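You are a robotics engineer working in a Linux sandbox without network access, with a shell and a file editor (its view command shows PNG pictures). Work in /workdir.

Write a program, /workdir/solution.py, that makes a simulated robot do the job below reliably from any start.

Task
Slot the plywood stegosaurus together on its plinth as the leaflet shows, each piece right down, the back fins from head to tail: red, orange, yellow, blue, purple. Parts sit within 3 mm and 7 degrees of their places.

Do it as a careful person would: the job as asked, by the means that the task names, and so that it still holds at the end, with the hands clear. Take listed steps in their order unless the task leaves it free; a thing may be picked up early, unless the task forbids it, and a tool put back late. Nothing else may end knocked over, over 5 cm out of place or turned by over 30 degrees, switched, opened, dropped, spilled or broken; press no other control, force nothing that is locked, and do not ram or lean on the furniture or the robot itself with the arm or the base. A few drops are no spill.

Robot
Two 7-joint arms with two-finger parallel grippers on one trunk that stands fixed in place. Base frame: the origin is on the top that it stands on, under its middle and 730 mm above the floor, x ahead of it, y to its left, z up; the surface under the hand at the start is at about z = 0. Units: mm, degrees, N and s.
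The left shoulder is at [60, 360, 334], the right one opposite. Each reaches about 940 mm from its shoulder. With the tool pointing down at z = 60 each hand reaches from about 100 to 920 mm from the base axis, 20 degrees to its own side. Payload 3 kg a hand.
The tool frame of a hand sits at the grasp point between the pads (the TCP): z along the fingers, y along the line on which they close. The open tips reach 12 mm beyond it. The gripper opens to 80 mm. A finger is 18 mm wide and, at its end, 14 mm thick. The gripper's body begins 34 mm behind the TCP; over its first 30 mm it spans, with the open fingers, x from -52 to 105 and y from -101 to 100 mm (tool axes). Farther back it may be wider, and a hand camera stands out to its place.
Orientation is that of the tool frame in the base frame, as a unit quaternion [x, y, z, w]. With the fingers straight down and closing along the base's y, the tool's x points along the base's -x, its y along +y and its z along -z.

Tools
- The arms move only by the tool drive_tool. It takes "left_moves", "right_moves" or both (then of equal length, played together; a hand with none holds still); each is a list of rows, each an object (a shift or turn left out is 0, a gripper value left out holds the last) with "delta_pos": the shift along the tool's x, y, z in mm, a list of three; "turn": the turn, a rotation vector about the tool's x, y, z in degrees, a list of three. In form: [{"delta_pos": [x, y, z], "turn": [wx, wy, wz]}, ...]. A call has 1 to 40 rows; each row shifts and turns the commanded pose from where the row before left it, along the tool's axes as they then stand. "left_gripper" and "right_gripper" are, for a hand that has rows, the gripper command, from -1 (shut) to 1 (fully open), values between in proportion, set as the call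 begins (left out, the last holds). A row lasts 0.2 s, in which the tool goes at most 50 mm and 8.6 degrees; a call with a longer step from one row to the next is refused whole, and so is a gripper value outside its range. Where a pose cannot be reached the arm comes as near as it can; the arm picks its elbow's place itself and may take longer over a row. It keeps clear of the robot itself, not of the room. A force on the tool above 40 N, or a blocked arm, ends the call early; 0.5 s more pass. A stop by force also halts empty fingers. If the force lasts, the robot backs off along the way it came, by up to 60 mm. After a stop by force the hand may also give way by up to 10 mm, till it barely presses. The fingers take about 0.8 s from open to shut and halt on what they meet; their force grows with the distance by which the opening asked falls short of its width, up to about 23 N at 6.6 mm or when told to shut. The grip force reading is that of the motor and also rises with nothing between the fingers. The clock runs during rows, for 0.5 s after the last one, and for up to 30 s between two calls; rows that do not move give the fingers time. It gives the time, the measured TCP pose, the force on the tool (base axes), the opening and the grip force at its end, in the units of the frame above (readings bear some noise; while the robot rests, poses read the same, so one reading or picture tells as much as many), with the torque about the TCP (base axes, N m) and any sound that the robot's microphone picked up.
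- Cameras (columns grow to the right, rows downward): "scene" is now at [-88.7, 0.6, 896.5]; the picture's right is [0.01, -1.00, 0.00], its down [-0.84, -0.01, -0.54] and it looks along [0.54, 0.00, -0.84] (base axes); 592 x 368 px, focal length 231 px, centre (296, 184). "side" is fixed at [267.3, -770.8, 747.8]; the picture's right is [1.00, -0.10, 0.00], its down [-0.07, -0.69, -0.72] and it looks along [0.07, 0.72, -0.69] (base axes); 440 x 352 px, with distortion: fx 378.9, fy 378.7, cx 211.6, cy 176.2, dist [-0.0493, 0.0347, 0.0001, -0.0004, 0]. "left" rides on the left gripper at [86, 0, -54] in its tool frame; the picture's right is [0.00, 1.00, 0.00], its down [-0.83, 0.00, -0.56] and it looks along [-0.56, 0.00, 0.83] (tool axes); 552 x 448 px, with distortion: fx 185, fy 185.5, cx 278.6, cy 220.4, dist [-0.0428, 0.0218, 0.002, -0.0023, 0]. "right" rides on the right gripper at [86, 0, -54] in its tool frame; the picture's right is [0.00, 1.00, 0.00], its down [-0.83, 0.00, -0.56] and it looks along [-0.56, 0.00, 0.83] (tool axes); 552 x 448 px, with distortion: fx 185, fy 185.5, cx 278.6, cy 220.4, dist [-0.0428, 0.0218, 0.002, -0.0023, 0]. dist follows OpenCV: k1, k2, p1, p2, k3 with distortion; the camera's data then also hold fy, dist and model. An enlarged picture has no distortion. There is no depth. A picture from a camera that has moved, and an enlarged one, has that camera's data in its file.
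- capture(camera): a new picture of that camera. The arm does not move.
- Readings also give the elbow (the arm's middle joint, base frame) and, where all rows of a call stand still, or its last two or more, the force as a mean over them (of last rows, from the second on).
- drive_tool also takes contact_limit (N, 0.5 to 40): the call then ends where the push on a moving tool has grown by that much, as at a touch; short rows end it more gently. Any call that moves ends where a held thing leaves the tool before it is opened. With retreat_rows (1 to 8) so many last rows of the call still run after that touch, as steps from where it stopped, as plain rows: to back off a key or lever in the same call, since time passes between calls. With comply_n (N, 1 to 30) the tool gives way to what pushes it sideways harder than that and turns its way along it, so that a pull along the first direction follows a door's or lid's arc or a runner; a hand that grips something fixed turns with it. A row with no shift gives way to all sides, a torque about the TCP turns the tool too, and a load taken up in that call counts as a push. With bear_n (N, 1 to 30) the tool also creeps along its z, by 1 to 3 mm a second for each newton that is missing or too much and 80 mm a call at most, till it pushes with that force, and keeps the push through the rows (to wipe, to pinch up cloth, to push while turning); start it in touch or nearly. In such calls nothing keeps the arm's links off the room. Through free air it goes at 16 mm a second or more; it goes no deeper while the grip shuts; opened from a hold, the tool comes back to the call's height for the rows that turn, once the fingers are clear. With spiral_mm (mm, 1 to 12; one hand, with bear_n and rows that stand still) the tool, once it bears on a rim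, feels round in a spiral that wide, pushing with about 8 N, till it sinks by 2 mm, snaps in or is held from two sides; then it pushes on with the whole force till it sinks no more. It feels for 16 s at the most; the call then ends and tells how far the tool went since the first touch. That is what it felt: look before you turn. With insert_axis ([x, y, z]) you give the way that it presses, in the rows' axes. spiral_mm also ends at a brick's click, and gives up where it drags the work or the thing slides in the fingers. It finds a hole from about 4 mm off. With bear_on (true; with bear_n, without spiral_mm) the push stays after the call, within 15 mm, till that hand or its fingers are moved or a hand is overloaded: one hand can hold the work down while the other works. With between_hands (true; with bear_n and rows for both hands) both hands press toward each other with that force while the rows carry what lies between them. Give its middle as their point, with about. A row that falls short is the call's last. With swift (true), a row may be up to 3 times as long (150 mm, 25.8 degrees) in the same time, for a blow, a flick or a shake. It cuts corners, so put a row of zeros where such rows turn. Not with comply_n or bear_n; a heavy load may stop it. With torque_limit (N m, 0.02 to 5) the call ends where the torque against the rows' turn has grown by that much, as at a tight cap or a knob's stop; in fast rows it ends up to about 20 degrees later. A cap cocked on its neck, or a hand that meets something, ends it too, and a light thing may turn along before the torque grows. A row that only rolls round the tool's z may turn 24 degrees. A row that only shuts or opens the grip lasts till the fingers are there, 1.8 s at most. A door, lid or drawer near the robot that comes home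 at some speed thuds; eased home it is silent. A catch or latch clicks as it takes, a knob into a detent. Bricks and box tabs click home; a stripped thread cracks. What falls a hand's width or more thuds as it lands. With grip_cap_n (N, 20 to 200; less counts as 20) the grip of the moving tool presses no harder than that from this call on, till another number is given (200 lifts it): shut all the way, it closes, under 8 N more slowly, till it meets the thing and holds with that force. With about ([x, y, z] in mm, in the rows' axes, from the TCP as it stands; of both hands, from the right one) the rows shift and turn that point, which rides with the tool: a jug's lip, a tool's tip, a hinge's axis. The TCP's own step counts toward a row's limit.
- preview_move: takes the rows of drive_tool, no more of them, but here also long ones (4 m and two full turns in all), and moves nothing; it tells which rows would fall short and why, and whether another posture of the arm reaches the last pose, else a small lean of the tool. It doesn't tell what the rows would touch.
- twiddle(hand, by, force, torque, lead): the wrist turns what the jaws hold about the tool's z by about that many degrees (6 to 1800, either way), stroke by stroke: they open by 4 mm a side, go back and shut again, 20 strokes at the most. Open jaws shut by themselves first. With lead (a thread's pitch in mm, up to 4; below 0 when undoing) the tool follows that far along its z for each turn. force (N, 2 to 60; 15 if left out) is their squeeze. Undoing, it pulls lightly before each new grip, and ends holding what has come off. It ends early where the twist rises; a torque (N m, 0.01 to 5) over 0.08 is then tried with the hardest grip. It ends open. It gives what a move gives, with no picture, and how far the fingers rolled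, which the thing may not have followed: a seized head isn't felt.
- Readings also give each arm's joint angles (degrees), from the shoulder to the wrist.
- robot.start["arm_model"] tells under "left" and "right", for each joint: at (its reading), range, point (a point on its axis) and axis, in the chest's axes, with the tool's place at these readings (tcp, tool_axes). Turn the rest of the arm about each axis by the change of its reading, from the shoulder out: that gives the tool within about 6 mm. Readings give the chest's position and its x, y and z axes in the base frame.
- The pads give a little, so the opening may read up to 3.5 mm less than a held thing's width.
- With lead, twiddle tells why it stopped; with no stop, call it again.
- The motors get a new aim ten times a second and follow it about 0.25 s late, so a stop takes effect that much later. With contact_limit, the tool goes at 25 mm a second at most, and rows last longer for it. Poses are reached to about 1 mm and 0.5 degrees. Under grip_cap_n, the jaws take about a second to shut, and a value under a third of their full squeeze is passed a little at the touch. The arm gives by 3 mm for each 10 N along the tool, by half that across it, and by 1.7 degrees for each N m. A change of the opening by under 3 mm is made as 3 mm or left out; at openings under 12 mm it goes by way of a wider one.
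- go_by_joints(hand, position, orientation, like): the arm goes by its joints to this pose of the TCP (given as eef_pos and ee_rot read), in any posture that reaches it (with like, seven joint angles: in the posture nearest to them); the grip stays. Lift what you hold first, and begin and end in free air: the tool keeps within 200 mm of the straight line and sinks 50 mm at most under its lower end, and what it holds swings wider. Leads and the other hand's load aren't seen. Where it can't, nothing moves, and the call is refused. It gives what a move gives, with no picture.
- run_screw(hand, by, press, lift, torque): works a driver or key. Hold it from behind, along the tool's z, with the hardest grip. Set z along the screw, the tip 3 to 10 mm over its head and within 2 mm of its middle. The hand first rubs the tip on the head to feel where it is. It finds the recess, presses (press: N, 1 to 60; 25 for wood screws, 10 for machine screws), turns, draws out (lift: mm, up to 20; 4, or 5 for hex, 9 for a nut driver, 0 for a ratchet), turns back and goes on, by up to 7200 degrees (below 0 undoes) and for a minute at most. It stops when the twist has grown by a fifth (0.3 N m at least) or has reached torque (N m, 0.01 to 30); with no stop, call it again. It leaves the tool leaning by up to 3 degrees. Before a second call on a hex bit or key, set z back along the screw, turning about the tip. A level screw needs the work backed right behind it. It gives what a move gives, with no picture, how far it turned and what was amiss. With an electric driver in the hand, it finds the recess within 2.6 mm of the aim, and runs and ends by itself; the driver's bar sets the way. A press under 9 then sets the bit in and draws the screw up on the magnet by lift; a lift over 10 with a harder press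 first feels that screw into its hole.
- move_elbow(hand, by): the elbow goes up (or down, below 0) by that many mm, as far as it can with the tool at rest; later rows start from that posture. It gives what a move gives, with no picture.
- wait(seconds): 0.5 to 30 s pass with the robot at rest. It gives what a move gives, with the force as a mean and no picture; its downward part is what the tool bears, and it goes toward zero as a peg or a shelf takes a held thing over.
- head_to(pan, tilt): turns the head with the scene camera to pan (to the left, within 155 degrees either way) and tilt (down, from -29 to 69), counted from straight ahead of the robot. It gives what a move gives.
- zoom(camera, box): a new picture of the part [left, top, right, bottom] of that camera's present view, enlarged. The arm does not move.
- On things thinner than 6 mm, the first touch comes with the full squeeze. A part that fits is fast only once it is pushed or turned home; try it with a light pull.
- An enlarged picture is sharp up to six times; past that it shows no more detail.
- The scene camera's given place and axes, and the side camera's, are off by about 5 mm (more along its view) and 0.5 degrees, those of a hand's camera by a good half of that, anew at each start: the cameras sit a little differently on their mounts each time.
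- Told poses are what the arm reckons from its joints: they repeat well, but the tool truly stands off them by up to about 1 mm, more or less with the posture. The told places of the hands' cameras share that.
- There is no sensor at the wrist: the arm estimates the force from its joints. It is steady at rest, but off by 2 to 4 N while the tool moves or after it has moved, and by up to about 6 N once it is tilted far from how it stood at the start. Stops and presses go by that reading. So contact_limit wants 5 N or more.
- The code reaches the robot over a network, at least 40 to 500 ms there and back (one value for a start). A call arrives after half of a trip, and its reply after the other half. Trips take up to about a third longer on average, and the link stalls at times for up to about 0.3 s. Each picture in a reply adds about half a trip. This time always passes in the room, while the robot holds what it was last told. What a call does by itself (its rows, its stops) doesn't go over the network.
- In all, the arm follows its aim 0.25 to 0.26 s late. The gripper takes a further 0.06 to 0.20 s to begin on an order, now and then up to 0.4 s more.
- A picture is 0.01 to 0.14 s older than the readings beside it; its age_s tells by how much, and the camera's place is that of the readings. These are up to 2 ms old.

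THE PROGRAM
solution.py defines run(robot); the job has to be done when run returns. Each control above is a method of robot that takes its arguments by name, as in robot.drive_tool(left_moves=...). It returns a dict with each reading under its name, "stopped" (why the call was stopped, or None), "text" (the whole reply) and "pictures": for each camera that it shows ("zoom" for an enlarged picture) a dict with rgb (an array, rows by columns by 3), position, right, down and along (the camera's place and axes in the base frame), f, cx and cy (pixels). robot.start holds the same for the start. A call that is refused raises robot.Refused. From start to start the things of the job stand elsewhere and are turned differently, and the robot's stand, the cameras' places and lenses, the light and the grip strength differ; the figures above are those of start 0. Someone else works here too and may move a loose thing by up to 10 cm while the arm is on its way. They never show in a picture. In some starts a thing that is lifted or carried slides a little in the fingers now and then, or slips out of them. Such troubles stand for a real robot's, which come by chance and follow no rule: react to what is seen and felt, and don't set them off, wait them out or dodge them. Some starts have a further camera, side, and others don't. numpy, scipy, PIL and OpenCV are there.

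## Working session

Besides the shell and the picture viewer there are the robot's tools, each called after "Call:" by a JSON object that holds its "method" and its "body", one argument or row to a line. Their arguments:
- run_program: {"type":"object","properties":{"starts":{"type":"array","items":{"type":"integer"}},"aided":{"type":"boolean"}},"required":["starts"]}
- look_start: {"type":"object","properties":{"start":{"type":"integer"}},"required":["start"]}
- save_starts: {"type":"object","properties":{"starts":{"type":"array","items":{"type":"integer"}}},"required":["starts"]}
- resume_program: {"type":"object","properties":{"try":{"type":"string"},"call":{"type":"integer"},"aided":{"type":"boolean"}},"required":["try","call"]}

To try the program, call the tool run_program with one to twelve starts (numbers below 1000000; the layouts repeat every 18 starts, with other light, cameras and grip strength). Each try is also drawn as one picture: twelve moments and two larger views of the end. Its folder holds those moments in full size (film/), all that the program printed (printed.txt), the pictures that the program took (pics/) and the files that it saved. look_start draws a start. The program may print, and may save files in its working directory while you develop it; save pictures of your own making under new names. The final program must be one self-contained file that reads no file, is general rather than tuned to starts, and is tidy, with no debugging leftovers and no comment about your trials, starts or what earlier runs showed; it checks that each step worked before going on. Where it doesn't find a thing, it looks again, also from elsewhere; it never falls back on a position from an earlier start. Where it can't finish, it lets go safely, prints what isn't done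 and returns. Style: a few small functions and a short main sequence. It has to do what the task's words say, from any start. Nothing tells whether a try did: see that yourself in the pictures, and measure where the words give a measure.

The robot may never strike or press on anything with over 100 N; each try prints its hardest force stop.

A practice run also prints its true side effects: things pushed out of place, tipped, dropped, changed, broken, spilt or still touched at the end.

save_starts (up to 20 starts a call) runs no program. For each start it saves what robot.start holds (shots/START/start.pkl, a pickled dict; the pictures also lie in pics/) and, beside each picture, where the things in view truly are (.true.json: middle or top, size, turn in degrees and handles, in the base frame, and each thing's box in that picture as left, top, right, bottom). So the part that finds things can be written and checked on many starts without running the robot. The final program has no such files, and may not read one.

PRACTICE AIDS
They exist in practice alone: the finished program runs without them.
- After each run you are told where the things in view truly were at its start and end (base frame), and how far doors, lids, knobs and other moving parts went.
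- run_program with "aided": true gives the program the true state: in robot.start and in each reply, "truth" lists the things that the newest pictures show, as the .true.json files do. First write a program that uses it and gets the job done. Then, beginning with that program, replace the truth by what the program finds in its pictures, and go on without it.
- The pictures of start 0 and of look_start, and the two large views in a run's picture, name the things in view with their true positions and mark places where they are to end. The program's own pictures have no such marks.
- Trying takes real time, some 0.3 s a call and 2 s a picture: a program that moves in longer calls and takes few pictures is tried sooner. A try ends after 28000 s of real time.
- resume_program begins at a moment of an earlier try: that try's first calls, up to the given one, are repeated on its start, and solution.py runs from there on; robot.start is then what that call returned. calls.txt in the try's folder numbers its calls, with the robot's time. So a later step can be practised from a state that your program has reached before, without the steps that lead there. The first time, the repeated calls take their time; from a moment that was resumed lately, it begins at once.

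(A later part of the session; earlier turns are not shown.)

View /workdir/pics/m.png

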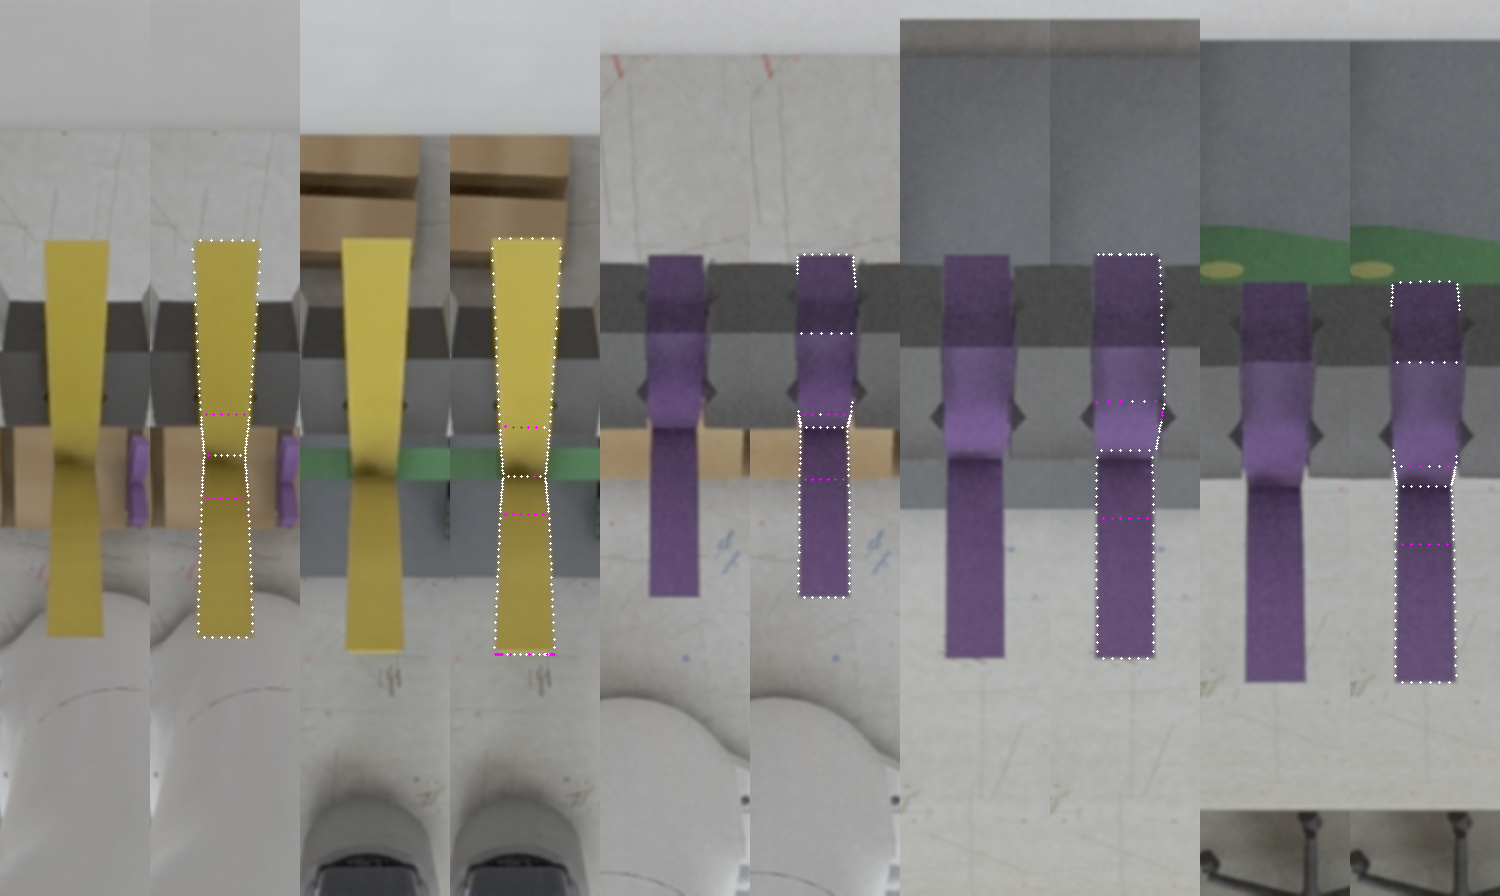

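```bash
cd /workdir && python - <<'E'
L=[l.split() for l in open('runs/023_start29/calls.txt')]
s=''.join({'drive_tool':'d','wait':'w','zoom':'z','go_by_joints':'J','preview_move':'p'}.get(l[3],'?') for l in L if len(l)>3)
print(L[0]); 
for i in range(380,600,110): print(i+1,s[i:i+110])
L=[l.split() for l in open('runs/023_start21/calls.txt')]
s=''.join({'drive_tool':'d','wait':'w','zoom':'z','go_by_joints':'J','preview_move':'p'}.get(l[3],'?') for l in L if len(l)>3)
for i in range(200,420,110): print(i+1,s[i:i+110])
E
```

```text
['1', '1.4', 's', 'head_to']
381 ddddddddddwzdwzdJJJJpdJJpdwzdwzddddddddddddwzdJJJJpdwzwzdwzwzdddddddddddddwzwzdddddddddddddwzwzdddddddddddwzwz
491 dddddddddddddwzwzdddddddddddddwzwzdddddddddddddwzwzdddddddddddddwzwzddddddddddddwdJpdwzwzdwzwzdddddddddddddwzw
201 zdwzdwzJJJJJJJpdwzdwzddddddddddwzJJJJJpdwzJJJpddwzdwzdddddddddJJpdwzJJpdwzwzdwzwzdddddddddddddwzwzdddddddddddd
311 dwzwzdddddddddddddwzwzdddddddddwzdwzJJJpdwzdwzddddddddddwzJJJJJJJJJpdwzwzdwzwzdddddddddddwzdwzJJJJJJJpdwzdwzdd
```

```bash
cd /workdir; wc -l dev/p*.py; cat dev/p1_geometry.py dev/p2_vision.py
```

```text
    27 dev/p0_debug.py
   231 dev/p1_geometry.py
   303 dev/p2_vision.py
   215 dev/p3_arm.py
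   206 dev/p3_v3.py
    33 dev/p4_exp.py
   293 dev/p4_v1.py
   322 dev/p4_v2.py
   596 dev/p4_v3.py
   644 dev/p4_work.py
    10 dev/pm.py
  2880 total
"""Slots the plywood stegosaurus together: legs, body, then the fins from head to tail.

Every piece is a flat outline 9 mm thick. Its pose is found by laying that outline over
the pictures, in the rack, in the fingers and on the model. Poses are 4 x 4 matrices.
"""
from copy import copy
from functools import cache
from itertools import product
from typing import NamedTuple

import cv2
import numpy as np
from scipy.spatial.transform import Rotation


class Trouble(Exception):
    """A step did not work out."""


class Lost(Exception):
    """Trying again will not help."""


# ---------------------------------------------------------------- poses

def shift(x=0.0, y=0.0, z=0.0):
    pose = np.eye(4)
    pose[:3, 3] = x, y, z
    return pose


def turn(x=0.0, y=0.0, z=0.0):
    """The turn by a rotation vector in degrees."""
    pose = np.eye(4)
    pose[:3, :3] = Rotation.from_rotvec([x, y, z], degrees=True).as_matrix()
    return pose


inv = np.linalg.inv
norm = np.linalg.norm


def put(pose, points):
    return np.asarray(points) @ pose[:3, :3].T + pose[:3, 3]


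def offset(a, b):
    """The shift and the rotation vector that lead from pose a to pose b, in a's axes."""
    step = inv(a) @ b
    return step[:3, 3], Rotation.from_matrix(step[:3, :3]).as_rotvec(degrees=True)


def near(a, b, mm, degrees):
    moved, turned = offset(a, b)
    return norm(moved) < mm and norm(turned) < degrees


def yaw_of(pose):
    return np.degrees(np.arctan2(pose[1, 0], pose[0, 0]))


def raised(pose, mm):
    return shift(z=mm) @ pose


def line(a, b, count=None):
    """Poses from a to b, which differ in place only."""
    step = (b - a)[:3, 3]
    return [shift(*(t * step)) @ a for t in np.linspace(0, 1, count or int(norm(step) / 7) + 2)]


# ---------------------------------------------------------------- shapes

class Solid:
    """A counter-clockwise outline in x and z, drawn out to y = -half and y = half."""

    def __init__(self, outline, half=4.5, colour=None, spacing=1.5, grooves=()):
        self.outline = np.array(outline, float)
        self.half, self.colour = half, colour
        self.sides = np.roll(self.outline, -1, 0) - self.outline
        x, z = self.outline.T
        self.corners = np.array([np.c_[x, np.full(len(x), y), z] for y in (-half, half)])
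        self.normals = np.c_[self.sides[:, 1], 0 * x, -self.sides[:, 0]] / norm(self.sides, axis=1)[:, None]
        self.height = z.max()
        self.middle = np.array([0, 0, self.height / 2])
        self.radius = norm(self.corners - self.middle, axis=2).max()
        self.samples = np.concatenate([sample_edge(*edge, spacing) for edge in self._edges(grooves)])
        self.patches = np.array(list(self._patches()))
        self.origin = self.outline.min(0) - 30
        free = np.ones((2 * (np.ptp(self.outline, axis=0)[::-1] + 60)).astype(int), np.uint8)
        cv2.fillPoly(free, [np.round(2 * (self.outline - self.origin)).astype(np.int32)], 0)
        self.field = np.subtract(*(cv2.distanceTransform(side, cv2.DIST_L2, 5) for side in (free, 1 - free))) / 2

    def _edges(self, grooves):
        """Each edge as its two ends and the normals of the two faces that meet in it."""
        for i, normal in enumerate(self.normals):
            for rim, y in zip(self.corners, (-1, 1)):
                yield rim[i], rim[(i + 1) % len(rim)], normal, (0, y, 0)
            yield *self.corners[:, i], normal, self.normals[i - 1]
        for rim in np.array(grooves, float):
            for a, b in zip(rim, np.roll(rim, -1, 0)):
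                yield a, b, (0, 0, 1), np.cross((0, 0, 1), b - a) / norm(b - a)

    def _patches(self):
        """Bits of the surface, each as a point and its normal times its area."""
        contour = self.outline.astype(np.float32)
        cell = np.sqrt(cv2.contourArea(contour) / 50)
        low, high = self.outline.min(0) + cell / 2, self.outline.max(0)
        for x in np.arange(low[0], high[0], cell):
            for z in np.arange(low[1], high[1], cell):
                if cv2.pointPolygonTest(contour, (x, z), False) > 0:
                    yield from (((x, s * self.half, z), (0, s * cell ** 2, 0)) for s in (-1, 1))
        across = max(2, round(2 * self.half / cell))
        for (x, z), side, normal in zip(self.outline, self.sides, self.normals):
            count = round(norm(side) / cell)
            for t in (np.arange(count) + 0.5) / max(count, 1):
                for y in self.half * ((2 * np.arange(across) + 1) / across - 1):
                    yield (x + t * side[0], y, z + t * side[1]), normal * norm(side) * 2 * self.half / count / across

    @cache
    def skin(self, spacing):
        """Points all over its surface."""
        rim = [start + t * side for start, side in zip(self.outline, self.sides)
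               for t in np.linspace(0, 1, int(norm(side) / spacing) + 1, endpoint=False)]
        face = np.argwhere(self.field[::2 * spacing, ::2 * spacing] < -1)[:, ::-1] * spacing + self.origin
        levels = np.linspace(-self.half, self.half, int(2 * self.half / spacing) + 2)
        return np.array([(x, y, z) for x, z in rim for y in levels] + [(x, y, z) for x, z in face for y in levels[[0, -1]]])

    def distance(self, points):
        """How far points in its own frame lie outside it, up to some 30 mm."""
        cells = (2 * (points[..., ::2] - self.origin) + 0.5).clip(0, np.array(self.field.shape[::-1]) - 1).astype(int)
        flat, across = self.field[cells[..., 1], cells[..., 0]], abs(points[..., 1]) - self.half
        return np.where((flat > 0) & (across > 0), np.hypot(flat, across), np.maximum(flat, across))

    def hides(self, points, eye):
        """Which of the points it hides from the eye, both in its own frame."""
        ray = eye - points
        rise = np.where(abs(ray[:, 1:2]) < 1e-9, 1e-9, ray[:, 1:2])
        span = np.sort(([-self.half, self.half] - points[:, 1:2]) / rise, axis=1).clip(0, 1)
        flat = ray[:, None, ::2]
        to_corner = self.outline - points[:, None, ::2]
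        scale = cross2(flat, self.sides) + 1e-12
        on_ray, on_side = cross2(to_corner, self.sides) / scale, cross2(to_corner, flat) / scale
        crossed = (on_side >= 0) & (on_side < 1) & (on_ray > span[:, :1])
        entered = (crossed & (on_ray < span[:, 1:])).any(1) | (crossed.sum(1) % 2 == 1)
        return entered & (span[:, 1] > span[:, 0])


def sample_edge(a, b, first, second, spacing):
    length = norm(b - a)
    count = max(2, round(length / spacing))
    along = (np.arange(count) + 0.75) / (count + 0.5)
    return [(a + t * (b - a), (b - a) / length, first, second) for t in along]


def cross2(a, b):
    return a[..., 0] * b[..., 1] - a[..., 1] * b[..., 0]


def mirrored(half):
    return half + [(-x, z) for x, z in half[::-1] if x]


def notch(x, bottom, mouth):
    """A 9.7 mm slot with an eased mouth, cut down from above or up from below."""
    s = np.sign(mouth - bottom)
    wall = [(6.85, mouth), (4.85, mouth - 3 * s), (4.85, bottom)]
    return [(x + s * u, z) for u, z in mirrored(wall)]


def fin(colour, scale):
    lobe = [(scale * x, 14 + scale * z) for x, z in ((38.1, 22.4), (28, 53.7), (7.7, 33.4), (0, 17.9))]
    return Solid(notch(0, 14, 0) + mirrored([(19, 0), (20, 14)] + lobe), colour=colour)


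FIN_SCALES = {'red': 0.7, 'orange': 0.86, 'yellow': 1.0, 'blue': 0.93, 'purple': 0.77}
BACK_SLOTS = [(-84, 49, 65), (-42, 68, 84), (0, 74, 90), (42, 68, 84), (84, 49, 65)]
BACK = [notch(*slot) for slot in BACK_SLOTS]
LEG = Solid(mirrored([(8, 50), (17, 38), (17, 0), (38.5, 0), (40, 1.5), (40, 50), (34, 80), (22, 99),
                      (6.85, 99), (4.85, 96), (4.85, 79)]), colour='teal')
BODY = Solid([(-165, 17), (-158, 9), (-105, 13), (-75, 0), *notch(-50, 20, 0), *notch(50, 20, 0), (75, 0),
              (105, 14), (140, 25), (170, 44), (135, 41), (108, 51), *BACK[4], (63, 77), *BACK[3], (21, 89),
              *BACK[2], (-21, 89), *BACK[1], (-63, 77), *BACK[0], (-108, 51), (-128, 37), (-160, 28)],
             colour='green', spacing=2)
PLINTH = Solid([(-120, 0), (120, 0), (120, 30), (-120, 30)], half=65, colour='slate', spacing=2.5,
               grooves=[[(x - 4.87, -40.5, 30), (x + 4.87, -40.5, 30), (x + 4.87, 40.5, 30), (x - 4.87, 40.5, 30)]
                        for x in (-50, 50)])
PADS = Solid([(-9, -5.9), (9, -5.9), (9, 8.95), (-9, 8.95)], half=49.5, colour='slate', spacing=0.4)
PADS.samples = np.array([(p, along, *normals) for p, along, *normals in PADS.samples
                         if (42 < abs(p[1]) < 47.5 and p[0] * p[2] > 0) or (abs(along[2]) and -4.5 < p[2] < 7)])
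FINGER = Solid([(0.3, -7), (8, -36), (30, -36), (30, -22), (16, -4), (16, 13), (0.3, 13)], half=10, spacing=50)
PALM = Solid([(-19, -100), (19, -100), (19, -33), (-19, -33)], half=102, spacing=50)

SOLIDS = {'front legs': LEG, 'hind legs': LEG, 'body': BODY, **{c: fin(c, k) for c, k in FIN_SCALES.items()}}
LEG_FLOOR = 16
BODY_FLOOR = LEG_FLOOR + 79 - 20
SEATS = {'front legs': shift(-50, 0, LEG_FLOOR) @ turn(z=90), 'hind legs': shift(50, 0, LEG_FLOOR) @ turn(z=90),
         'body': shift(z=BODY_FLOOR),
         **{c: shift(x, 0, BODY_FLOOR + z - 14) @ turn(z=90) for c, (x, z, _) in zip(FIN_SCALES, BACK_SLOTS)}}
RACK_FLOOR, RACK_TOP = 12, 24

RACKS = {solid: Solid(mirrored([(x, 0), (x, RACK_TOP)]), half=30, spacing=50)
         for solid, x in zip(SOLIDS.values(), (50, 50, 80, 35, 35, 35, 35, 35))}

TIP = Solid([(0, -6), (9, -9), (14, -20), (14, -34), (26.5, -34), (26.5, -21), (14, -4), (14, 9.5), (0, 9.5)], half=9.3)
HAND = [Solid(mirrored([(31, -100), (31, -60), (19, -55), (19, -34)]), half=102, spacing=50),
        Solid([(-54, -80), (105, -80), (105, -38), (-54, -40)], half=19, spacing=50),
        Solid(mirrored([(46, -190), (46, -100)]), half=46, spacing=50)]


def hand_parts(tool, gap):
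    return [(TIP, tool @ turn(z=a) @ shift(gap / 2)) for a in (90, -90)] + [(part, tool) for part in HAND]


@cache
def hand_skin(gap):
    return np.concatenate([put(pose, part.skin(5 if part is TIP else 9)) for part, pose in hand_parts(np.eye(4), gap)])


def clearance(points, poses, things, top=0.0):
    """For each of the poses, how far the points that ride with it stay off the things and the top, up to 25 mm."""
    poses, points = np.reshape(poses, (-1, 4, 4)), points.astype(np.float32)
    least = np.minimum((poses[:, 2, :3] @ points.T + poses[:, 2, 3:]).min(1) - top, 25)
    span = norm(points, axis=1).max()
    for solid, place in things:
        local = (inv(place) @ poses).astype(np.float32)
        close = np.flatnonzero((norm(local[:, :3, 3] - solid.middle, axis=1) < span + solid.radius + 25) & (least > -9))
        for part in np.array_split(close, len(close) // 200 + 1):
            moved = points @ local[part, :3, :3].transpose(0, 2, 1) + local[part, None, :3, 3]
            least[part] = np.minimum(least[part], solid.distance(moved).min(1))
    return least

# ---------------------------------------------------------------- vision

PAINTS = {'red': (2, 11, 0.45), 'orange': (22, 8, 0.64), 'yellow': (46, 11, 0.66), 'green': (104, 42, 0.28),
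          'teal': (172, 22, 0.25), 'blue': (228, 12, 0.40), 'purple': (290, 42, 0.28)}


def frame_of(picture):
    pose = shift(*picture['position'])
    pose[:3, :3] = Rotation.from_matrix([picture[k] for k in ('right', 'down', 'along')]).as_matrix().T
    return pose


def white_of(picture):
    """The colour of the bare top and walls as this camera shows it."""
    pixels = picture['rgb'].reshape(-1, 3).astype(float)
    low, high = pixels.min(1), pixels.max(1)
    pale = pixels[(low > np.percentile(low, 55)) & (high < 245) & (low > 0.6 * high)]
    return np.median(pale / pale.mean(1, keepdims=True), 0) * np.median(pale)


def lookup(image, spots):
    spots = spots.astype(np.float32)
    return cv2.remap(image, spots[..., 0], spots[..., 1], cv2.INTER_LINEAR)


class View:
    """A picture, the place it was taken from, and the solids known to stand in the way."""

    def __init__(self, picture, white, pose, blockers=()):
        self.pose, self.blockers = pose, list(blockers)
        self.focal, self.centre = picture['f'], np.array([picture['cx'], picture['cy']]) - 0.5
        self.image = cv2.GaussianBlur((picture['rgb'] / white).astype(np.float32), (0, 0), 0.7)
        self.size = np.array(self.image.shape[1::-1])
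        self.hsv = cv2.cvtColor(cv2.GaussianBlur(self.image, (0, 0), 0.6), cv2.COLOR_RGB2HSV)
        self.masks = {}

    def project(self, points):
        local = put(inv(self.pose), points)
        return local[..., :2] / np.maximum(local[..., 2:], 1) * self.focal + self.centre

    def mask(self, colour):
        if colour not in self.masks:
            hue, saturation, value = cv2.split(self.hsv)
            if colour == 'slate':
                red, _, blue = cv2.split(cv2.blur(self.image, (3, 3)))
                hit = (saturation * value < 0.15) & ((value < 0.45) | (value < 0.75) & (blue > 1.05 * red))
            else:
                middle, width, least = PAINTS[colour]
                hit = (abs((hue - middle + 180) % 360 - 180) < width) & (saturation > least) & (saturation * value > 0.04)
            self.masks[colour] = hit.astype(np.float32)
        return self.masks[colour]

    def without(self, solid):
        """The same view for measuring a solid that was taken as standing in the way."""
        view = copy(self)
        view.blockers = [blocker for blocker in self.blockers if blocker[0] is not solid]
        return view

    def account_for(self, things):
        """Takes known things as standing in the way, and their colour as explained."""
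        self.blockers += things
        for solid, pose in self.blockers:
            if solid is LEG and (put(inv(self.pose) @ pose, solid.corners)[..., 2] > 20).all():
                for rim in self.project(put(pose, solid.corners)).astype(np.int32):
                    cv2.fillPoly(self.mask(solid.colour), [rim], 0.3)
                    cv2.polylines(self.mask(solid.colour), [rim], True, 0.3, int(4 * self.focal / norm(self.pose[:3, 3] - pose[:3, 3])) + 2)

    def shows(self, points, blockers=()):
        spots = self.project(points)
        shown = ((spots > 4) & (spots < self.size - 5)).all(1)
        for solid, pose in (*self.blockers, *blockers):
            back = inv(pose)
            shown[shown] = ~solid.hides(put(back, points[shown]), put(back, self.pose[:3, 3]))
        return shown


class Edges:
    """The edges of a solid at a pose, and where a view shows them within so many mm of there."""

    def __init__(self, view, solid, pose, reach, floor=-np.inf):
        eye = put(inv(pose), view.pose[:3, 3])
        points, along, first, second = solid.samples.transpose(1, 0, 2)
        facing = [np.sum((eye - points) * normal, 1) > 0 for normal in (first, second)]
        outer = facing[0] != facing[1]
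        keep = (outer | (facing[0] & (np.sum(first * second, 1) < 0.96))) & (put(pose, points)[:, 2] > floor)
        outside = put(pose, points + 0.1 * (first + second))
        keep[keep] = view.shows(outside[keep], [(solid, pose)])
        behind = eye + 4 * (points + 0.4 * (first + second) - eye)[keep]
        self.view, self.points, self.outer = view, points[keep], outer[keep] & ~solid.hides(behind, eye)
        self.scale = view.focal / norm(eye - self.points, axis=1)
        self.spots = view.project(put(pose, self.points))
        tangents = view.project(put(pose, self.points + 0.1 * along[keep])) - self.spots
        self.lengths = (norm(tangents, axis=1) / 0.1 / self.scale).clip(0, 1)
        self.normals = tangents[:, ::-1] * (1, -1) / (norm(tangents, axis=1)[:, None] + 1e-9)
        self.normals *= np.sign(np.sum((view.project(outside[keep]) - self.spots) * self.normals, 1))[:, None]
        self.weights = np.zeros(0)
        if keep.any():
            self.reach = float(np.clip(reach * np.median(self.scale), 1.5, 45))
            self._seek(view.mask(solid.colour))

    def _seek(self, mask):
        steps = np.arange(-np.ceil(self.reach) - 3, np.ceil(self.reach) + 3.1, 0.5)
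        lines = self.spots[:, None] + steps[:, None] * self.normals[:, None]
        aside = self.normals[:, None, ::-1] * (1, -1)
        profile = sum(lookup(self.view.image, lines + k * aside) for k in (-1.5, 0, 1.5)) / 3
        paint = lookup(mask, lines)
        slope = norm(profile[:, 6:-4] - profile[:, 4:-6], axis=2)
        before, top, after = slope[:, :-2], slope[:, 1:-1], slope[:, 2:]
        inner, outer = paint[:, 1:-11], paint[:, 11:-1]
        peaks = top * (top >= after) * (top > before) * inner
        likely = np.where(self.outer[:, None], 1 - 0.85 * outer, outer) * np.exp(-(steps[6:-6] / self.reach) ** 2)
        best = np.arange(len(top)), (np.sqrt(peaks) * likely).argmax(1)
        bend = np.minimum(before - 2 * top + after, -1e-6)[best]
        found = steps[6:-6][best[1]] + (0.25 * (before - after)[best] / bend).clip(-0.5, 0.5)
        self.credit = 1 - 0.5 * outer[best]
        self.spots = self.spots + found[:, None] * self.normals
        self.weights = ((peaks * (likely > 0.01))[best] / 0.08 - 0.15).clip(0, 1) * self.lengths

    def misses(self, pose):
        return np.sum((self.view.project(put(pose, self.points)) - self.spots) * self.normals, 1)

    def support(self, pose):
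        """The share of the outline that the picture bears out, in the direction where that is least."""
        close = (abs(self.misses(pose)) < 0.8 + 0.25 * self.scale) & (self.weights > 0.1 * self.lengths)
        angles = np.radians(np.arange(0, 180, 10))
        shares = (self.normals @ [np.cos(angles), np.sin(angles)]) ** 2 * (self.lengths * self.outer)[:, None]
        return ((close * self.credit @ shares + 2) / (shares.sum(0) + 2)).min() * min(1, close.sum() / 30)


def nudge(step):
    return shift(*step[:3]) @ turn(*step[3:])


def fit(views, solid, guess, spread, reach=4.0, floor=-np.inf, start=None):
    """The pose near the guess that lays the solid's edges on those seen, and its support.

    The spread tells how far the guess may be off: in mm along, and degrees about, the solid's axes.
    """
    pose, spread = guess if start is None else start, np.array(spread, float)
    for reach in np.maximum(reach * np.array([1, 0.7, 0.45, 0.25, 0.12, 0]), 0.5):
        seen = [edges for edges in (Edges(v, solid, pose, reach, floor) for v in views) if edges.weights.sum() > 5]
        if not seen:
            return guess, 0.0
        for _ in range(3):
            normal, pull = np.diag(spread ** -2), np.concatenate(offset(guess, pose)) / spread ** 2
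            for edges in seen:
                miss = edges.misses(pose)
                slope = np.array([edges.misses(pose @ nudge(step)) - miss for step in 0.01 * np.eye(6)]) / 0.01
                noise = 0.25 * edges.reach
                weights = edges.weights / (1 + (miss / noise) ** 2) / (2 * noise ** 2)
                normal, pull = normal + slope * weights @ slope.T, pull + slope @ (weights * miss)
            pose = pose @ nudge(-np.linalg.solve(normal, pull))
    return pose, max(edges.support(pose) for edges in seen)


def agreement(view, solid, pose):
    """How much of the solid's edges the view shows just where they should be."""
    edges = Edges(view, solid, pose, 0.5)
    return np.sum(edges.weights * (abs(edges.misses(pose)) < 1))


def cover(view, solid, poses, floor):
    """For each pose, the solid's area in the picture that has its colour, less the rest of that area."""
    points, faces = solid.patches.transpose(1, 0, 2).astype(np.float32)
    local = (inv(view.pose) @ poses).astype(np.float32)
    spots = points @ local[:, :3, :3].transpose(0, 2, 1) + local[:, None, :3, 3]
    depth = np.maximum(spots[..., 2], 20)
    area = -np.einsum('mkj,mkj->mk', faces @ local[:, :3, :3].transpose(0, 2, 1), spots) / depth ** 3
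    area *= (area > 0) & (poses[:, 2, :3] @ points.T + poses[:, 2, 3:] > floor)
    others = sum(view.mask(colour) for colour in PAINTS if colour != solid.colour)
    worth = 2 * view.mask(solid.colour) - 1 + 0.6 * others
    return np.sum(area * lookup(worth, spots[..., :2] / depth[..., None] * view.focal + view.centre), 1)


def band(view, solid, poses, floor=None):
    """The same for a solid seen edge-on: how well its width, row by row, is that of the coloured band."""
    rows = np.arange(3, view.size[1] - 3, 5)
    local = inv(poses) @ view.pose
    across = (inv(view.pose) @ poses[0])[:3, 1]
    down = (rows - view.centre[1]) / view.focal
    rays = np.c_[-(across[1] * down + across[2]) / across[0], down, np.ones(len(rows))]
    columns = (rays[:, :1] + np.linspace(-0.16, 0.16, 321)) * view.focal + view.centre[0]
    seen = lookup(view.mask(solid.colour), np.stack([columns, rows[:, None] + 0 * columns], 2)).sum(1) / 1000
    flat = (rays @ local[:, :3, :3].transpose(0, 2, 1))[:, :, None, ::2].astype(np.float32)
    to_corner = (solid.outline - local[:, None, None, 0:3:2, 3]).astype(np.float32)
    scale = cross2(flat, solid.sides.astype(np.float32)) + 1e-9
    depth, on_side = cross2(to_corner, solid.sides) / scale, cross2(to_corner, flat) / scale
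    width = 2 * solid.half / np.where((on_side >= 0) & (on_side < 1) & (depth > 0), depth, np.inf).min(2)
    shown = (width > 0) | (seen > 0)
    return np.sum(shown / (1 + abs(width - seen) / 0.01), 1) / np.maximum(shown.sum(1), 1)


def search(view, solid, poses, spread, floor=-np.inf, rate=cover):
    """Fits the solid from the most promising of many poses; gives (pose, support), the best first."""
    if not len(poses):
        return []
    scores = np.concatenate([rate(view, solid, part, floor) for part in np.array_split(poses, len(poses) // 500 + 1)])
    marks = solid.radius * np.array([(0.7, 0, 0.7, 1 / solid.radius), (-0.7, 0, 0.7, 1 / solid.radius)])
    ends, found = poses @ marks.T, []
    while len(found) < 6 and scores.max() > 0:
        best = scores.argmax()
        found.append(fit([view], solid, poses[best], spread, max(4, solid.radius / 15), floor))
        scores[norm(ends - ends[best], axis=1).max(1) < 0.12 * solid.radius] = 0
    return sorted(found, key=lambda result: -result[1])


def placings(view, solid, stance, low, high, turns):
    """Poses of the solid in a stance all over a patch of the top, wherever its colour is near."""
    step = max(3, solid.radius / 20)
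    x, y = np.meshgrid(np.arange(low[0], high[0], step), np.arange(low[1], high[1], step))
    core = put(stance, solid.middle)
    places = np.stack([x, y, np.full(x.shape, core[2])], 2)
    size = int(12 * view.focal / norm(view.pose[:3, 3] - places.mean((0, 1)))) | 1
    places = places[lookup(cv2.blur(view.mask(solid.colour), (size, size)), view.project(places)) > 0.2]
    poses = np.array([turn(z=yaw) @ shift(*-core) @ stance for yaw in turns]) + np.zeros((len(places), 1, 4, 4))
    poses[:, :, :3, 3] += places[:, None]
    return poses.reshape(-1, 4, 4)


def stains(view, solid, spot):
    """Places near a spot of the top where the view shows much of the solid's colour, the likeliest first."""
    reach = np.arange(-330, 331, 3)
    places = np.stack([*np.meshgrid(spot[0] + reach, spot[1] + reach), np.full((len(reach),) * 2, 20)], 2)
    size = int(solid.radius / 3) | 1
    share = cv2.blur((lookup(view.mask(solid.colour), view.project(places)) > 0.5).astype(np.float32), (size, size))
    share *= np.exp(-(norm(places[..., :2] - spot[:2], axis=2) / 300) ** 2) * (places[..., 0] < 580)
    found = []
    while len(found) < 2 and share.max() > 0.06:
        found.append((share.max(), places.reshape(-1, 3)[share.argmax()]))
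        share[norm(places - found[-1][1], axis=2) < solid.radius + 40] = 0
    return found


def tumble(views, solid, spot):
    """The pose at which the views show a solid that lies or leans any way near the spot, and its support."""
    rng, reach = np.random.default_rng(0), solid.radius + 70
    cloud = rng.uniform((-reach, -reach, 0), (reach, reach, 210), (400, 500, 3)) + (*spot[:2], 0)
    votes = sum(lookup(view.mask(solid.colour), view.project(cloud)) for view in views)
    cloud = cloud[votes >= np.sort(votes, None)[-60] - 0.2]
    turns = Rotation.concatenate([Rotation.random(2500, random_state=rng), Rotation.from_euler(
        'xz', np.c_[rng.choice((-90, 90), 1500), rng.uniform(0, 360, 1500)], degrees=True)])
    middles = rng.choice(cloud, len(turns)) + turns.apply(solid.middle - rng.choice(solid.patches[:, 0], len(turns)))

    def rate(turns, middles):
        poses = np.tile(np.eye(4), (len(turns), 1, 1))
        poses[:, :3, :3], poses[:, :3, 3] = turns.as_matrix(), middles - turns.apply(solid.middle)
        poses[:, 2, 3] = np.maximum(poses[:, 2, 3], -(poses[:, 2, :3] @ solid.corners.reshape(-1, 3).T).min(1))
        return poses, sum(cover(view, solid, poses, -np.inf) for view in views)

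    best = np.argsort(-rate(turns, middles)[1])[:60]
    for count, scale in zip((60, 50, 40, 30, 24, 18, 14, 12, 10, 10), np.geomspace(0.25, 0.025, 10)):
        parents = np.repeat(best[:count], 40)
        noise = scale * rng.normal(size=(len(parents), 6)) * (np.arange(len(parents)) % 40 > 0)[:, None]
        turns = turns[parents] * Rotation.from_rotvec(noise[:, :3] * (1, 40 / max(solid.radius, 40), 40 / max(solid.radius, 40)))
        middles = middles[parents] + 25 * noise[:, 3:]
        poses, scores = rate(turns, middles)
        best = scores.reshape(count, 40).argmax(1) + 40 * np.arange(count)
        best = best[np.argsort(-scores[best])]
    fits = [fit(views, solid, pose, (6,) * 6, 4)[0] for pose in poses[best[:5]]]
    pose = max(fits, key=lambda pose: sum(agreement(view, solid, pose) for view in views))
    return fit(views, solid, pose, (6,) * 6, 2)


class Camera:
    """Takes enlarged pictures of chosen places, from the head or from a hand."""

    def __init__(self, robot, name, arm=None):
        self.robot, self.name, self.arm = robot, name, arm
        self.lens = robot.start['pictures'][name]
        self.white = white_of(self.lens)
        self.told = self.mount = inv(self.carrier()) @ frame_of(self.lens)

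    def carrier(self):
        return self.arm.pose if self.arm else np.eye(4)

    def look(self, points=None, blockers=()):
        """A view of the points, or of everything."""
        size = np.array(self.lens['rgb'].shape[1::-1])
        low, high = 0 * size, size
        if self.arm:
            self.arm.note(self.robot.wait(seconds=0.5))
        if points is not None:
            local = put(inv(self.carrier() @ self.mount), np.reshape(points, (-1, 3)))
            spots = local[:, :2] / np.maximum(local[:, 2:], 10) * self.lens['f'] + (self.lens['cx'], self.lens['cy'])
            low, high = (spots.min(0) - 10).clip(0, size - 60), (spots.max(0) + 10).clip(60, size)
        picture = self.robot.zoom(camera=self.name, box=[int(v) for v in (*low, *high)])['pictures']['zoom']
        if self.arm:
            self.arm.pose[:3, :3] = (frame_of(picture) @ inv(self.told))[:3, :3]
            fingers = [(FINGER, self.arm.pose @ turn(z=a) @ shift(self.arm.gap / 2)) for a in (90, -90)]
            blockers = [*blockers, *fingers, (PALM, self.arm.pose)]
        else:
            self.mount = frame_of(picture)
        return View(picture, self.white, self.carrier() @ self.mount, blockers)

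    def calibrate(self):
        """Finds how the camera truly sits on the hand from how it shows the pads of the open fingers."""
        view = self.look(put(self.arm.pose, PADS.corners))
        view.blockers = []
        pads, support = fit([view], PADS, self.arm.pose, (3, 3, 3, 0.3, 0.05, 0.3), reach=6)
        if support > 0.6:
            self.mount = inv(pads) @ view.pose
        return support > 0.6
```

```bash
cd /workdir; cat dev/p3_arm.py; cat dev/p0_debug.py; cat dev/build.sh dev/sum.sh
```

```text
# ---------------------------------------------------------------- arms

HAND_BALLS = np.array([(0, y, -55, 24) for y in (-80, -40, 0, 40, 80)] +
                      [(0, 0, -3, 16), (88, 0, -58, 22), (-40, 0, -62, 24)], float)
LINK_RADII = np.array([62, 62, 62, 62, 55, 52, 50, 50, 52, 52, 52, 52, 48, 50], float)
MAST = np.array([(0, 0, z, 45) for z in range(0, 900, 50)], float)
TOO_COSTLY = 60


class Arm:
    """One arm's kinematics, for many postures at once, and its moves."""

    def __init__(self, robot, hand):
        self.robot, self.hand = robot, hand
        model, chest = robot.start['arm_model'][hand], np.array(robot.start['chest position'])
        self.zero, self.limits = np.radians(model['at']), np.radians(model['range']).T
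        self.points = np.array(model['point']) + chest
        self.axes = np.array(model['axis']) / norm(model['axis'], axis=1)[:, None]
        self.home = shift(*(chest + model['tcp']))
        self.home[:3, :3] = Rotation.from_matrix(np.transpose(model['tool_axes'])).as_matrix()
        self.side = np.sign(self.points[0, 1])
        self.base = np.array([(*self.points[0, :2], z, 78) for z in range(40, 360, 60)])
        self.seeds = np.random.default_rng(0).uniform(*self.limits, (160, 7))
        self.note(robot.start)
        self.aim, self.rest = self.pose, self.posture

    def note(self, reply):
        self.pose = shift(*reply[self.hand + '_eef_pos'])
        self.pose[:3, :3] = Rotation.from_quat(reply[self.hand + '_ee_rot']).as_matrix()
        self.posture = np.radians(reply[self.hand + '_joint angles'])
        self.gap = reply[self.hand + '_finger_gap']
        self.force = np.array(reply[self.hand + '_wrist_force'])  #D
        self.stopped = reply['stopped']
        if self.stopped and 'as much as was asked' not in self.stopped: log('    STOP', self.hand, self.stopped, self.pose[:3, 3], self.gap, self.force, reply['clock'], reply.get('sound'))  #D

    def forward(self, postures):
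        """The tool's poses, and each joint's point and axis."""
        axes_now, place = np.eye(3)[None], np.zeros((len(postures), 3))
        points, axes = [], []
        for point, axis, angle in zip(self.points, self.axes, (postures - self.zero).T[..., None, None]):
            points.append(axes_now @ point + place)
            axes.append(axes_now @ axis + 0 * place)
            spin = np.cross(np.eye(3), axis)
            axes_now = axes_now @ (np.eye(3) + np.sin(angle) * spin + (1 - np.cos(angle)) * (spin @ spin))
            place = points[-1] - axes_now @ point
        links = np.tile(np.eye(4), (len(postures), 1, 1))
        links[:, :3, :3], links[:, :3, 3] = axes_now, place
        return links @ self.home, np.stack(points, 1), np.stack(axes, 1)

    def solve(self, goal, postures, rounds):
        """Draws the postures to the goal; tells which got there."""
        for _ in range(rounds):
            tools, points, axes = self.forward(postures)
            twist = Rotation.from_matrix(goal[:3, :3] @ tools[:, :3, :3].transpose(0, 2, 1)).as_rotvec()
            miss = np.c_[(goal[:3, 3] - tools[:, :3, 3]) / 300, twist]
            slope = np.concatenate([np.cross(axes, tools[:, None, :3, 3] - points) / 300, axes], 2)
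            pull = np.linalg.solve(slope.transpose(0, 2, 1) @ slope + 1e-3 * np.eye(6), miss[..., None])
            step = (slope @ pull)[..., 0]
            step /= np.maximum(1, 2 * abs(step).max(1, keepdims=True))
            postures = (postures + step).clip(self.limits[0] + 0.02, self.limits[1] - 0.02)
        return postures, norm(miss, axis=1) < 3e-3

    def balls(self, postures, load=()):
        """Balls (x, y, z, radius) that cover the links, then the hand and its load."""
        tools, points, axes = self.forward(postures)
        shoulder, upper, elbow, wrist = (points[:, j] for j in (0, 2, 3, 4))
        fore = axes[:, 4] * np.sign(np.sum(axes[:, 4] * (wrist - elbow), 1, keepdims=True))
        tcp, down = tools[:, :3, 3], tools[:, :3, 2]
        links = [(shoulder + upper) / 2, (shoulder + 3 * upper) / 4, elbow + 40 * axes[:, 3], elbow - 40 * axes[:, 3],
                 wrist - 300 * fore, wrist - 210 * fore, wrist - 120 * fore + 45 * axes[:, 5],
                 wrist - 120 * fore - 45 * axes[:, 5], wrist + 55 * axes[:, 5], wrist - 55 * axes[:, 5], wrist,
                 tcp - 207 * down, tcp - 255 * down, tcp - 140 * down]
        carried = np.array([*HAND_BALLS, *load])
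        centres = np.concatenate([np.stack(links, 1), tcp[:, None] + carried[:, :3] @ tools[:, :3, :3].transpose(0, 2, 1)], 1)
        radii = np.broadcast_to(np.r_[LINK_RADII, carried[:, 3]][:, None], (*centres.shape[:2], 1))
        return np.concatenate([centres, radii], 2)

    def slide(self, goal, speed=30.0, gap=None, **options):
        """Takes the tool straight to the goal, at so many mm a row; tells whether nothing stopped it."""
        if gap is not None:
            options[self.hand + '_gripper'] = gap / 40 - 1
        self.note(self.robot.drive_tool(**{self.hand + '_moves': rows_between(self.aim, goal, speed)}, **options))
        self.aim = self.pose if self.stopped or not near(self.pose, goal, 12, 6) else goal
        return not self.stopped

    def move(self, goal, speed=30.0, **options):
        """The same where the way should be free."""
        if not self.slide(goal, speed, **options) or not near(self.pose, goal, 4, 3):
            raise Trouble(f'the {self.hand} hand did not get there ({self.stopped})')

    def reaches(self, poses):
        """Whether the robot would let the tool go through these poses from where it is."""
        rows = [row for a, b in zip([self.aim, *poses], poses) for row in rows_between(a, b, 25, 40 // len(poses))]
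        text = self.robot.preview_move(**{self.hand + '_moves': rows})['text']
        if 'every row is in reach' not in text: log('    PREVIEW', len(rows), text[:300])  #D
        return 'every row is in reach' in text

    def steer(self, goal, mm, degrees):
        """Goes to the goal and takes out what the readings still show amiss."""
        self.move(goal, speed=6)
        for _ in range(4):
            if not near(self.pose, goal, mm, degrees):
                self.move(self.aim @ nudge(0.5 * np.concatenate(offset(self.pose, goal))))

    def grip(self, gap):
        self.slide(self.aim, gap=gap)

    def swing(self, posture):
        """Takes the arm to the posture by its joints, else the tool straight there; tells whether it went."""
        goal = self.forward(posture[None])[0][0]
        try:
            self.note(self.robot.go_by_joints(
                hand=self.hand, position=goal[:3, 3].tolist(), like=np.degrees(posture).tolist(),
                orientation=Rotation.from_matrix(goal[:3, :3]).as_quat().tolist()))
            self.aim = self.pose if self.stopped else goal
        except self.robot.Refused:
            log('    REFUSED', self.hand, goal[:3, 3], np.degrees(posture))  #D
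            if not self.reaches([goal]):
                return False
            self.slide(goal)
        if self.stopped:
            raise Trouble(f'the {self.hand} arm was stopped on its way ({self.stopped})')
        return True


def rows_between(start, goal, speed, most=40):
    moved, turned = offset(start, goal)
    count = int(min(most, max(1, np.ceil(norm(moved) / speed), np.ceil(norm(turned) / 7))))
    return [{'delta_pos': (turn(*(-turned * i / count))[:3, :3] @ moved / count).tolist(),
             'turn': (turned / count).tolist()} for i in range(count)]


def least_gap(balls, others):
    gaps = norm(balls[:, :, None, :3] - others[:, :3], axis=3) - others[:, 3]
    return gaps.min(2) - balls[..., 3]


class Planner:
    """Chooses postures and ways that keep an arm off its stops, the walls, the other arm and the things.

    The other arm, the things and the load (in the tool's frame) are given as balls.
    """

    def __init__(self, arm, load, other, things):
        self.arm, self.load, self.other, self.things = arm, load, other, things

    def strains(self, postures, meeting=False, passing=False):
        """A cost for each thing to keep off, by posture.

        At a meeting the two hands may come close; in passing, the hand and its load keep well over everything.
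        """
        arm, balls = self.arm, self.arm.balls(postures, self.load if passing else ())
        x, y, z, radius = balls.transpose(2, 0, 1)
        count = len(LINK_RADII) - 1 if meeting else None
        apart = least_gap(balls[:, :count], np.r_[arm.base * (1, -1, 1, 1), self.other[:count]]).min(1)
        own = least_gap(balls[:, 5:], arm.base).min(1)
        walls = np.minimum(least_gap(balls, MAST), np.minimum(760 - x, 850 - abs(y)) - radius).min(1)
        leaflet = (np.maximum(0.87 * (450 - x) + 0.5 * z, z - 275) - radius).min(1)
        clear = np.minimum(least_gap(balls, self.things), z - radius - (115 if passing else 40))
        links, hand = (part.min(1) for part in np.split(clear, [len(LINK_RADII)], 1))
        margins = np.degrees(np.minimum(postures - arm.limits[0], arm.limits[1] - postures))
        return np.array([((wanted - have).clip(0) / scale) ** 2 for have, wanted, scale in (
            (apart, 85, 6), (apart, 130, 40), (own, 65, 12), (walls, 50, 5), (leaflet, 20, 20), (links, 20, 4),
            (hand, 20 if passing else -np.inf, 6), (np.degrees(postures[:, 3]), 60, 8),
            *((margin, 14, 4) for margin in margins.T))])

    def postures(self, poses, meeting=False):
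        """The postures at the first pose from which the arm follows the others, and their costs."""
        first, ok = self.arm.solve(poses[0], np.r_[self.arm.posture[None], self.arm.seeds], 35)
        first = now = first[ok]
        if not len(first):
            return first, np.zeros(0)
        costs = self.strains(first, meeting).sum(0)
        for pose in poses[1:]:
            later, ok = self.arm.solve(pose, now, 8)
            costs = np.maximum(costs, self.strains(later, meeting).sum(0) + np.where(ok, 0, np.inf))
            costs += 2 * (abs(later - now).max(1) - 0.4).clip(0)
            now = later
        return first[costs < TOO_COSTLY], costs[costs < TOO_COSTLY]

    def cost(self, poses, meeting=False):
        return self.postures(poses, meeting)[1].min(initial=np.inf)

    def route(self, goal):
        """Postures a short swing apart that lead to the goal and come no nearer to anything than its ends do."""
        rng, start = np.random.default_rng(1), self.arm.posture
        best, via, spread = np.inf, (start + goal) / 2, 0.0
        for _ in range(200):
            trial = (via + spread * rng.normal(size=7)).clip(*self.arm.limits)
            way = np.r_[np.linspace(start, trial, 14), np.linspace(trial, goal, 14)]
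            strains = self.strains(way, passing=True)
            excess = (strains - strains[:, [0, -1]].max(1, keepdims=True)).clip(0).sum(0)
            total = excess.max() + excess.mean() + 0.5 * norm(np.diff(way, axis=0), axis=1).sum()
            if total < best:
                best, via, worst = total, trial, excess.max()
            if worst < 0.5:
                break
            spread = rng.uniform(0.05, 0.6)
        if worst > 0.5: log('    route', worst)  #D
        legs = [(start, via), (via, goal)] if spread else [(start, goal)]
        return [step for a, b in legs for step in np.linspace(a, b, int(abs(b - a).max() / 0.6) + 2)[1:] if worst < 4]

    def go(self, goal):
        """Takes the arm to a posture, planning anew whenever it strays; tells whether it got there."""
        for _ in range(3):
            for step in (steps := self.route(goal)):
                if not self.arm.swing(step):
                    return False
                if step is not steps[-1] and abs(self.arm.posture - step).max() > 0.25:
                    log('    STRAYED', np.degrees(self.arm.posture - step))  #D
                    break
            else:
                return bool(steps)
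        return False

# DEBUG
import time,pickle,warnings
warnings.simplefilter('ignore')
_RAW=False
_ALL={**SOLIDS,'plinth':PLINTH,'finger':FINGER,'palm':PALM,'tip':TIP,**{f'hand{i}':h for i,h in enumerate(HAND)},**{f'rack{i}':h for i,h in enumerate(RACKS.values())}}
def _name(s): return next(k for k,v in _ALL.items() if v is s)
_init=View.__init__
def _i(self,picture,white,*a):
    self.picture={k:v for k,v in picture.items()}; self.white=white; _init(self,picture,white,*a)
View.__init__=_i
np.set_printoptions(suppress=True, linewidth=200, precision=2)
_LOG = open('log.txt', 'w'); _N = [0]
def log(*a):
    print(*[round(float(x), 2) if isinstance(x, (float, np.floating)) else x for x in a], file=_LOG, flush=True)
def six(p): return np.r_[p[:3,3],Rotation.from_matrix(p[:3,:3]).as_euler('xyz',degrees=True)]
def keep(view,items,raw=False):
    sc=1
    im=np.clip(170*np.clip(view.image,0,9)**.8,0,255).astype(np.uint8)[:448,:,::-1].copy()
    for it in items:
        solid,pose=it[:2]; e=Edges(view,solid,pose,.5,*it[2:])
        if not len(e.weights): continue
        for q,w,m,k in zip(view.project(put(pose,e.points)),e.weights/(e.lengths+1e-9),e.misses(pose),e.scale):
            cv2.circle(im,(int(q[0]+.5),int(q[1]+.5)),1,(255,255,255) if w>.1 and abs(m)<.8+.25*k else (255,0,255),-1)
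    _N[0]+=1
    if _RAW or raw: pickle.dump(dict(picture=view.picture,white=view.white,pose=view.pose,blockers=[(_name(s),p) for s,p in view.blockers],items=[(_name(i[0]),*i[1:]) for i in items]),open(f'k{_N[0]:03d}.pkl','wb'))
    cv2.imwrite(f'k{_N[0]:03d}.jpg',im[::-1,::-1]); print(f'      (k{_N[0]})',file=_LOG,flush=True)
cd /workdir; cat dev/p1_geometry.py dev/p2_vision.py dev/p3_arm.py dev/p4_work.py dev/p0_debug.py > solution.py; python -c "import ast;ast.parse(open('solution.py').read())"
for d in /workdir/runs/$1_*; do echo "== $(basename $d) $(tail -1 $d/calls.txt | cut -d' ' -f1-3) seated $(grep -c '  seated' $d/log.txt)"; grep -E "${2:-STOP|PREVIEW|REFUSED|TROUBLE|SLID|MOVED|DOWN2|route}" $d/log.txt | cut -c1-${3:-230}; done
```

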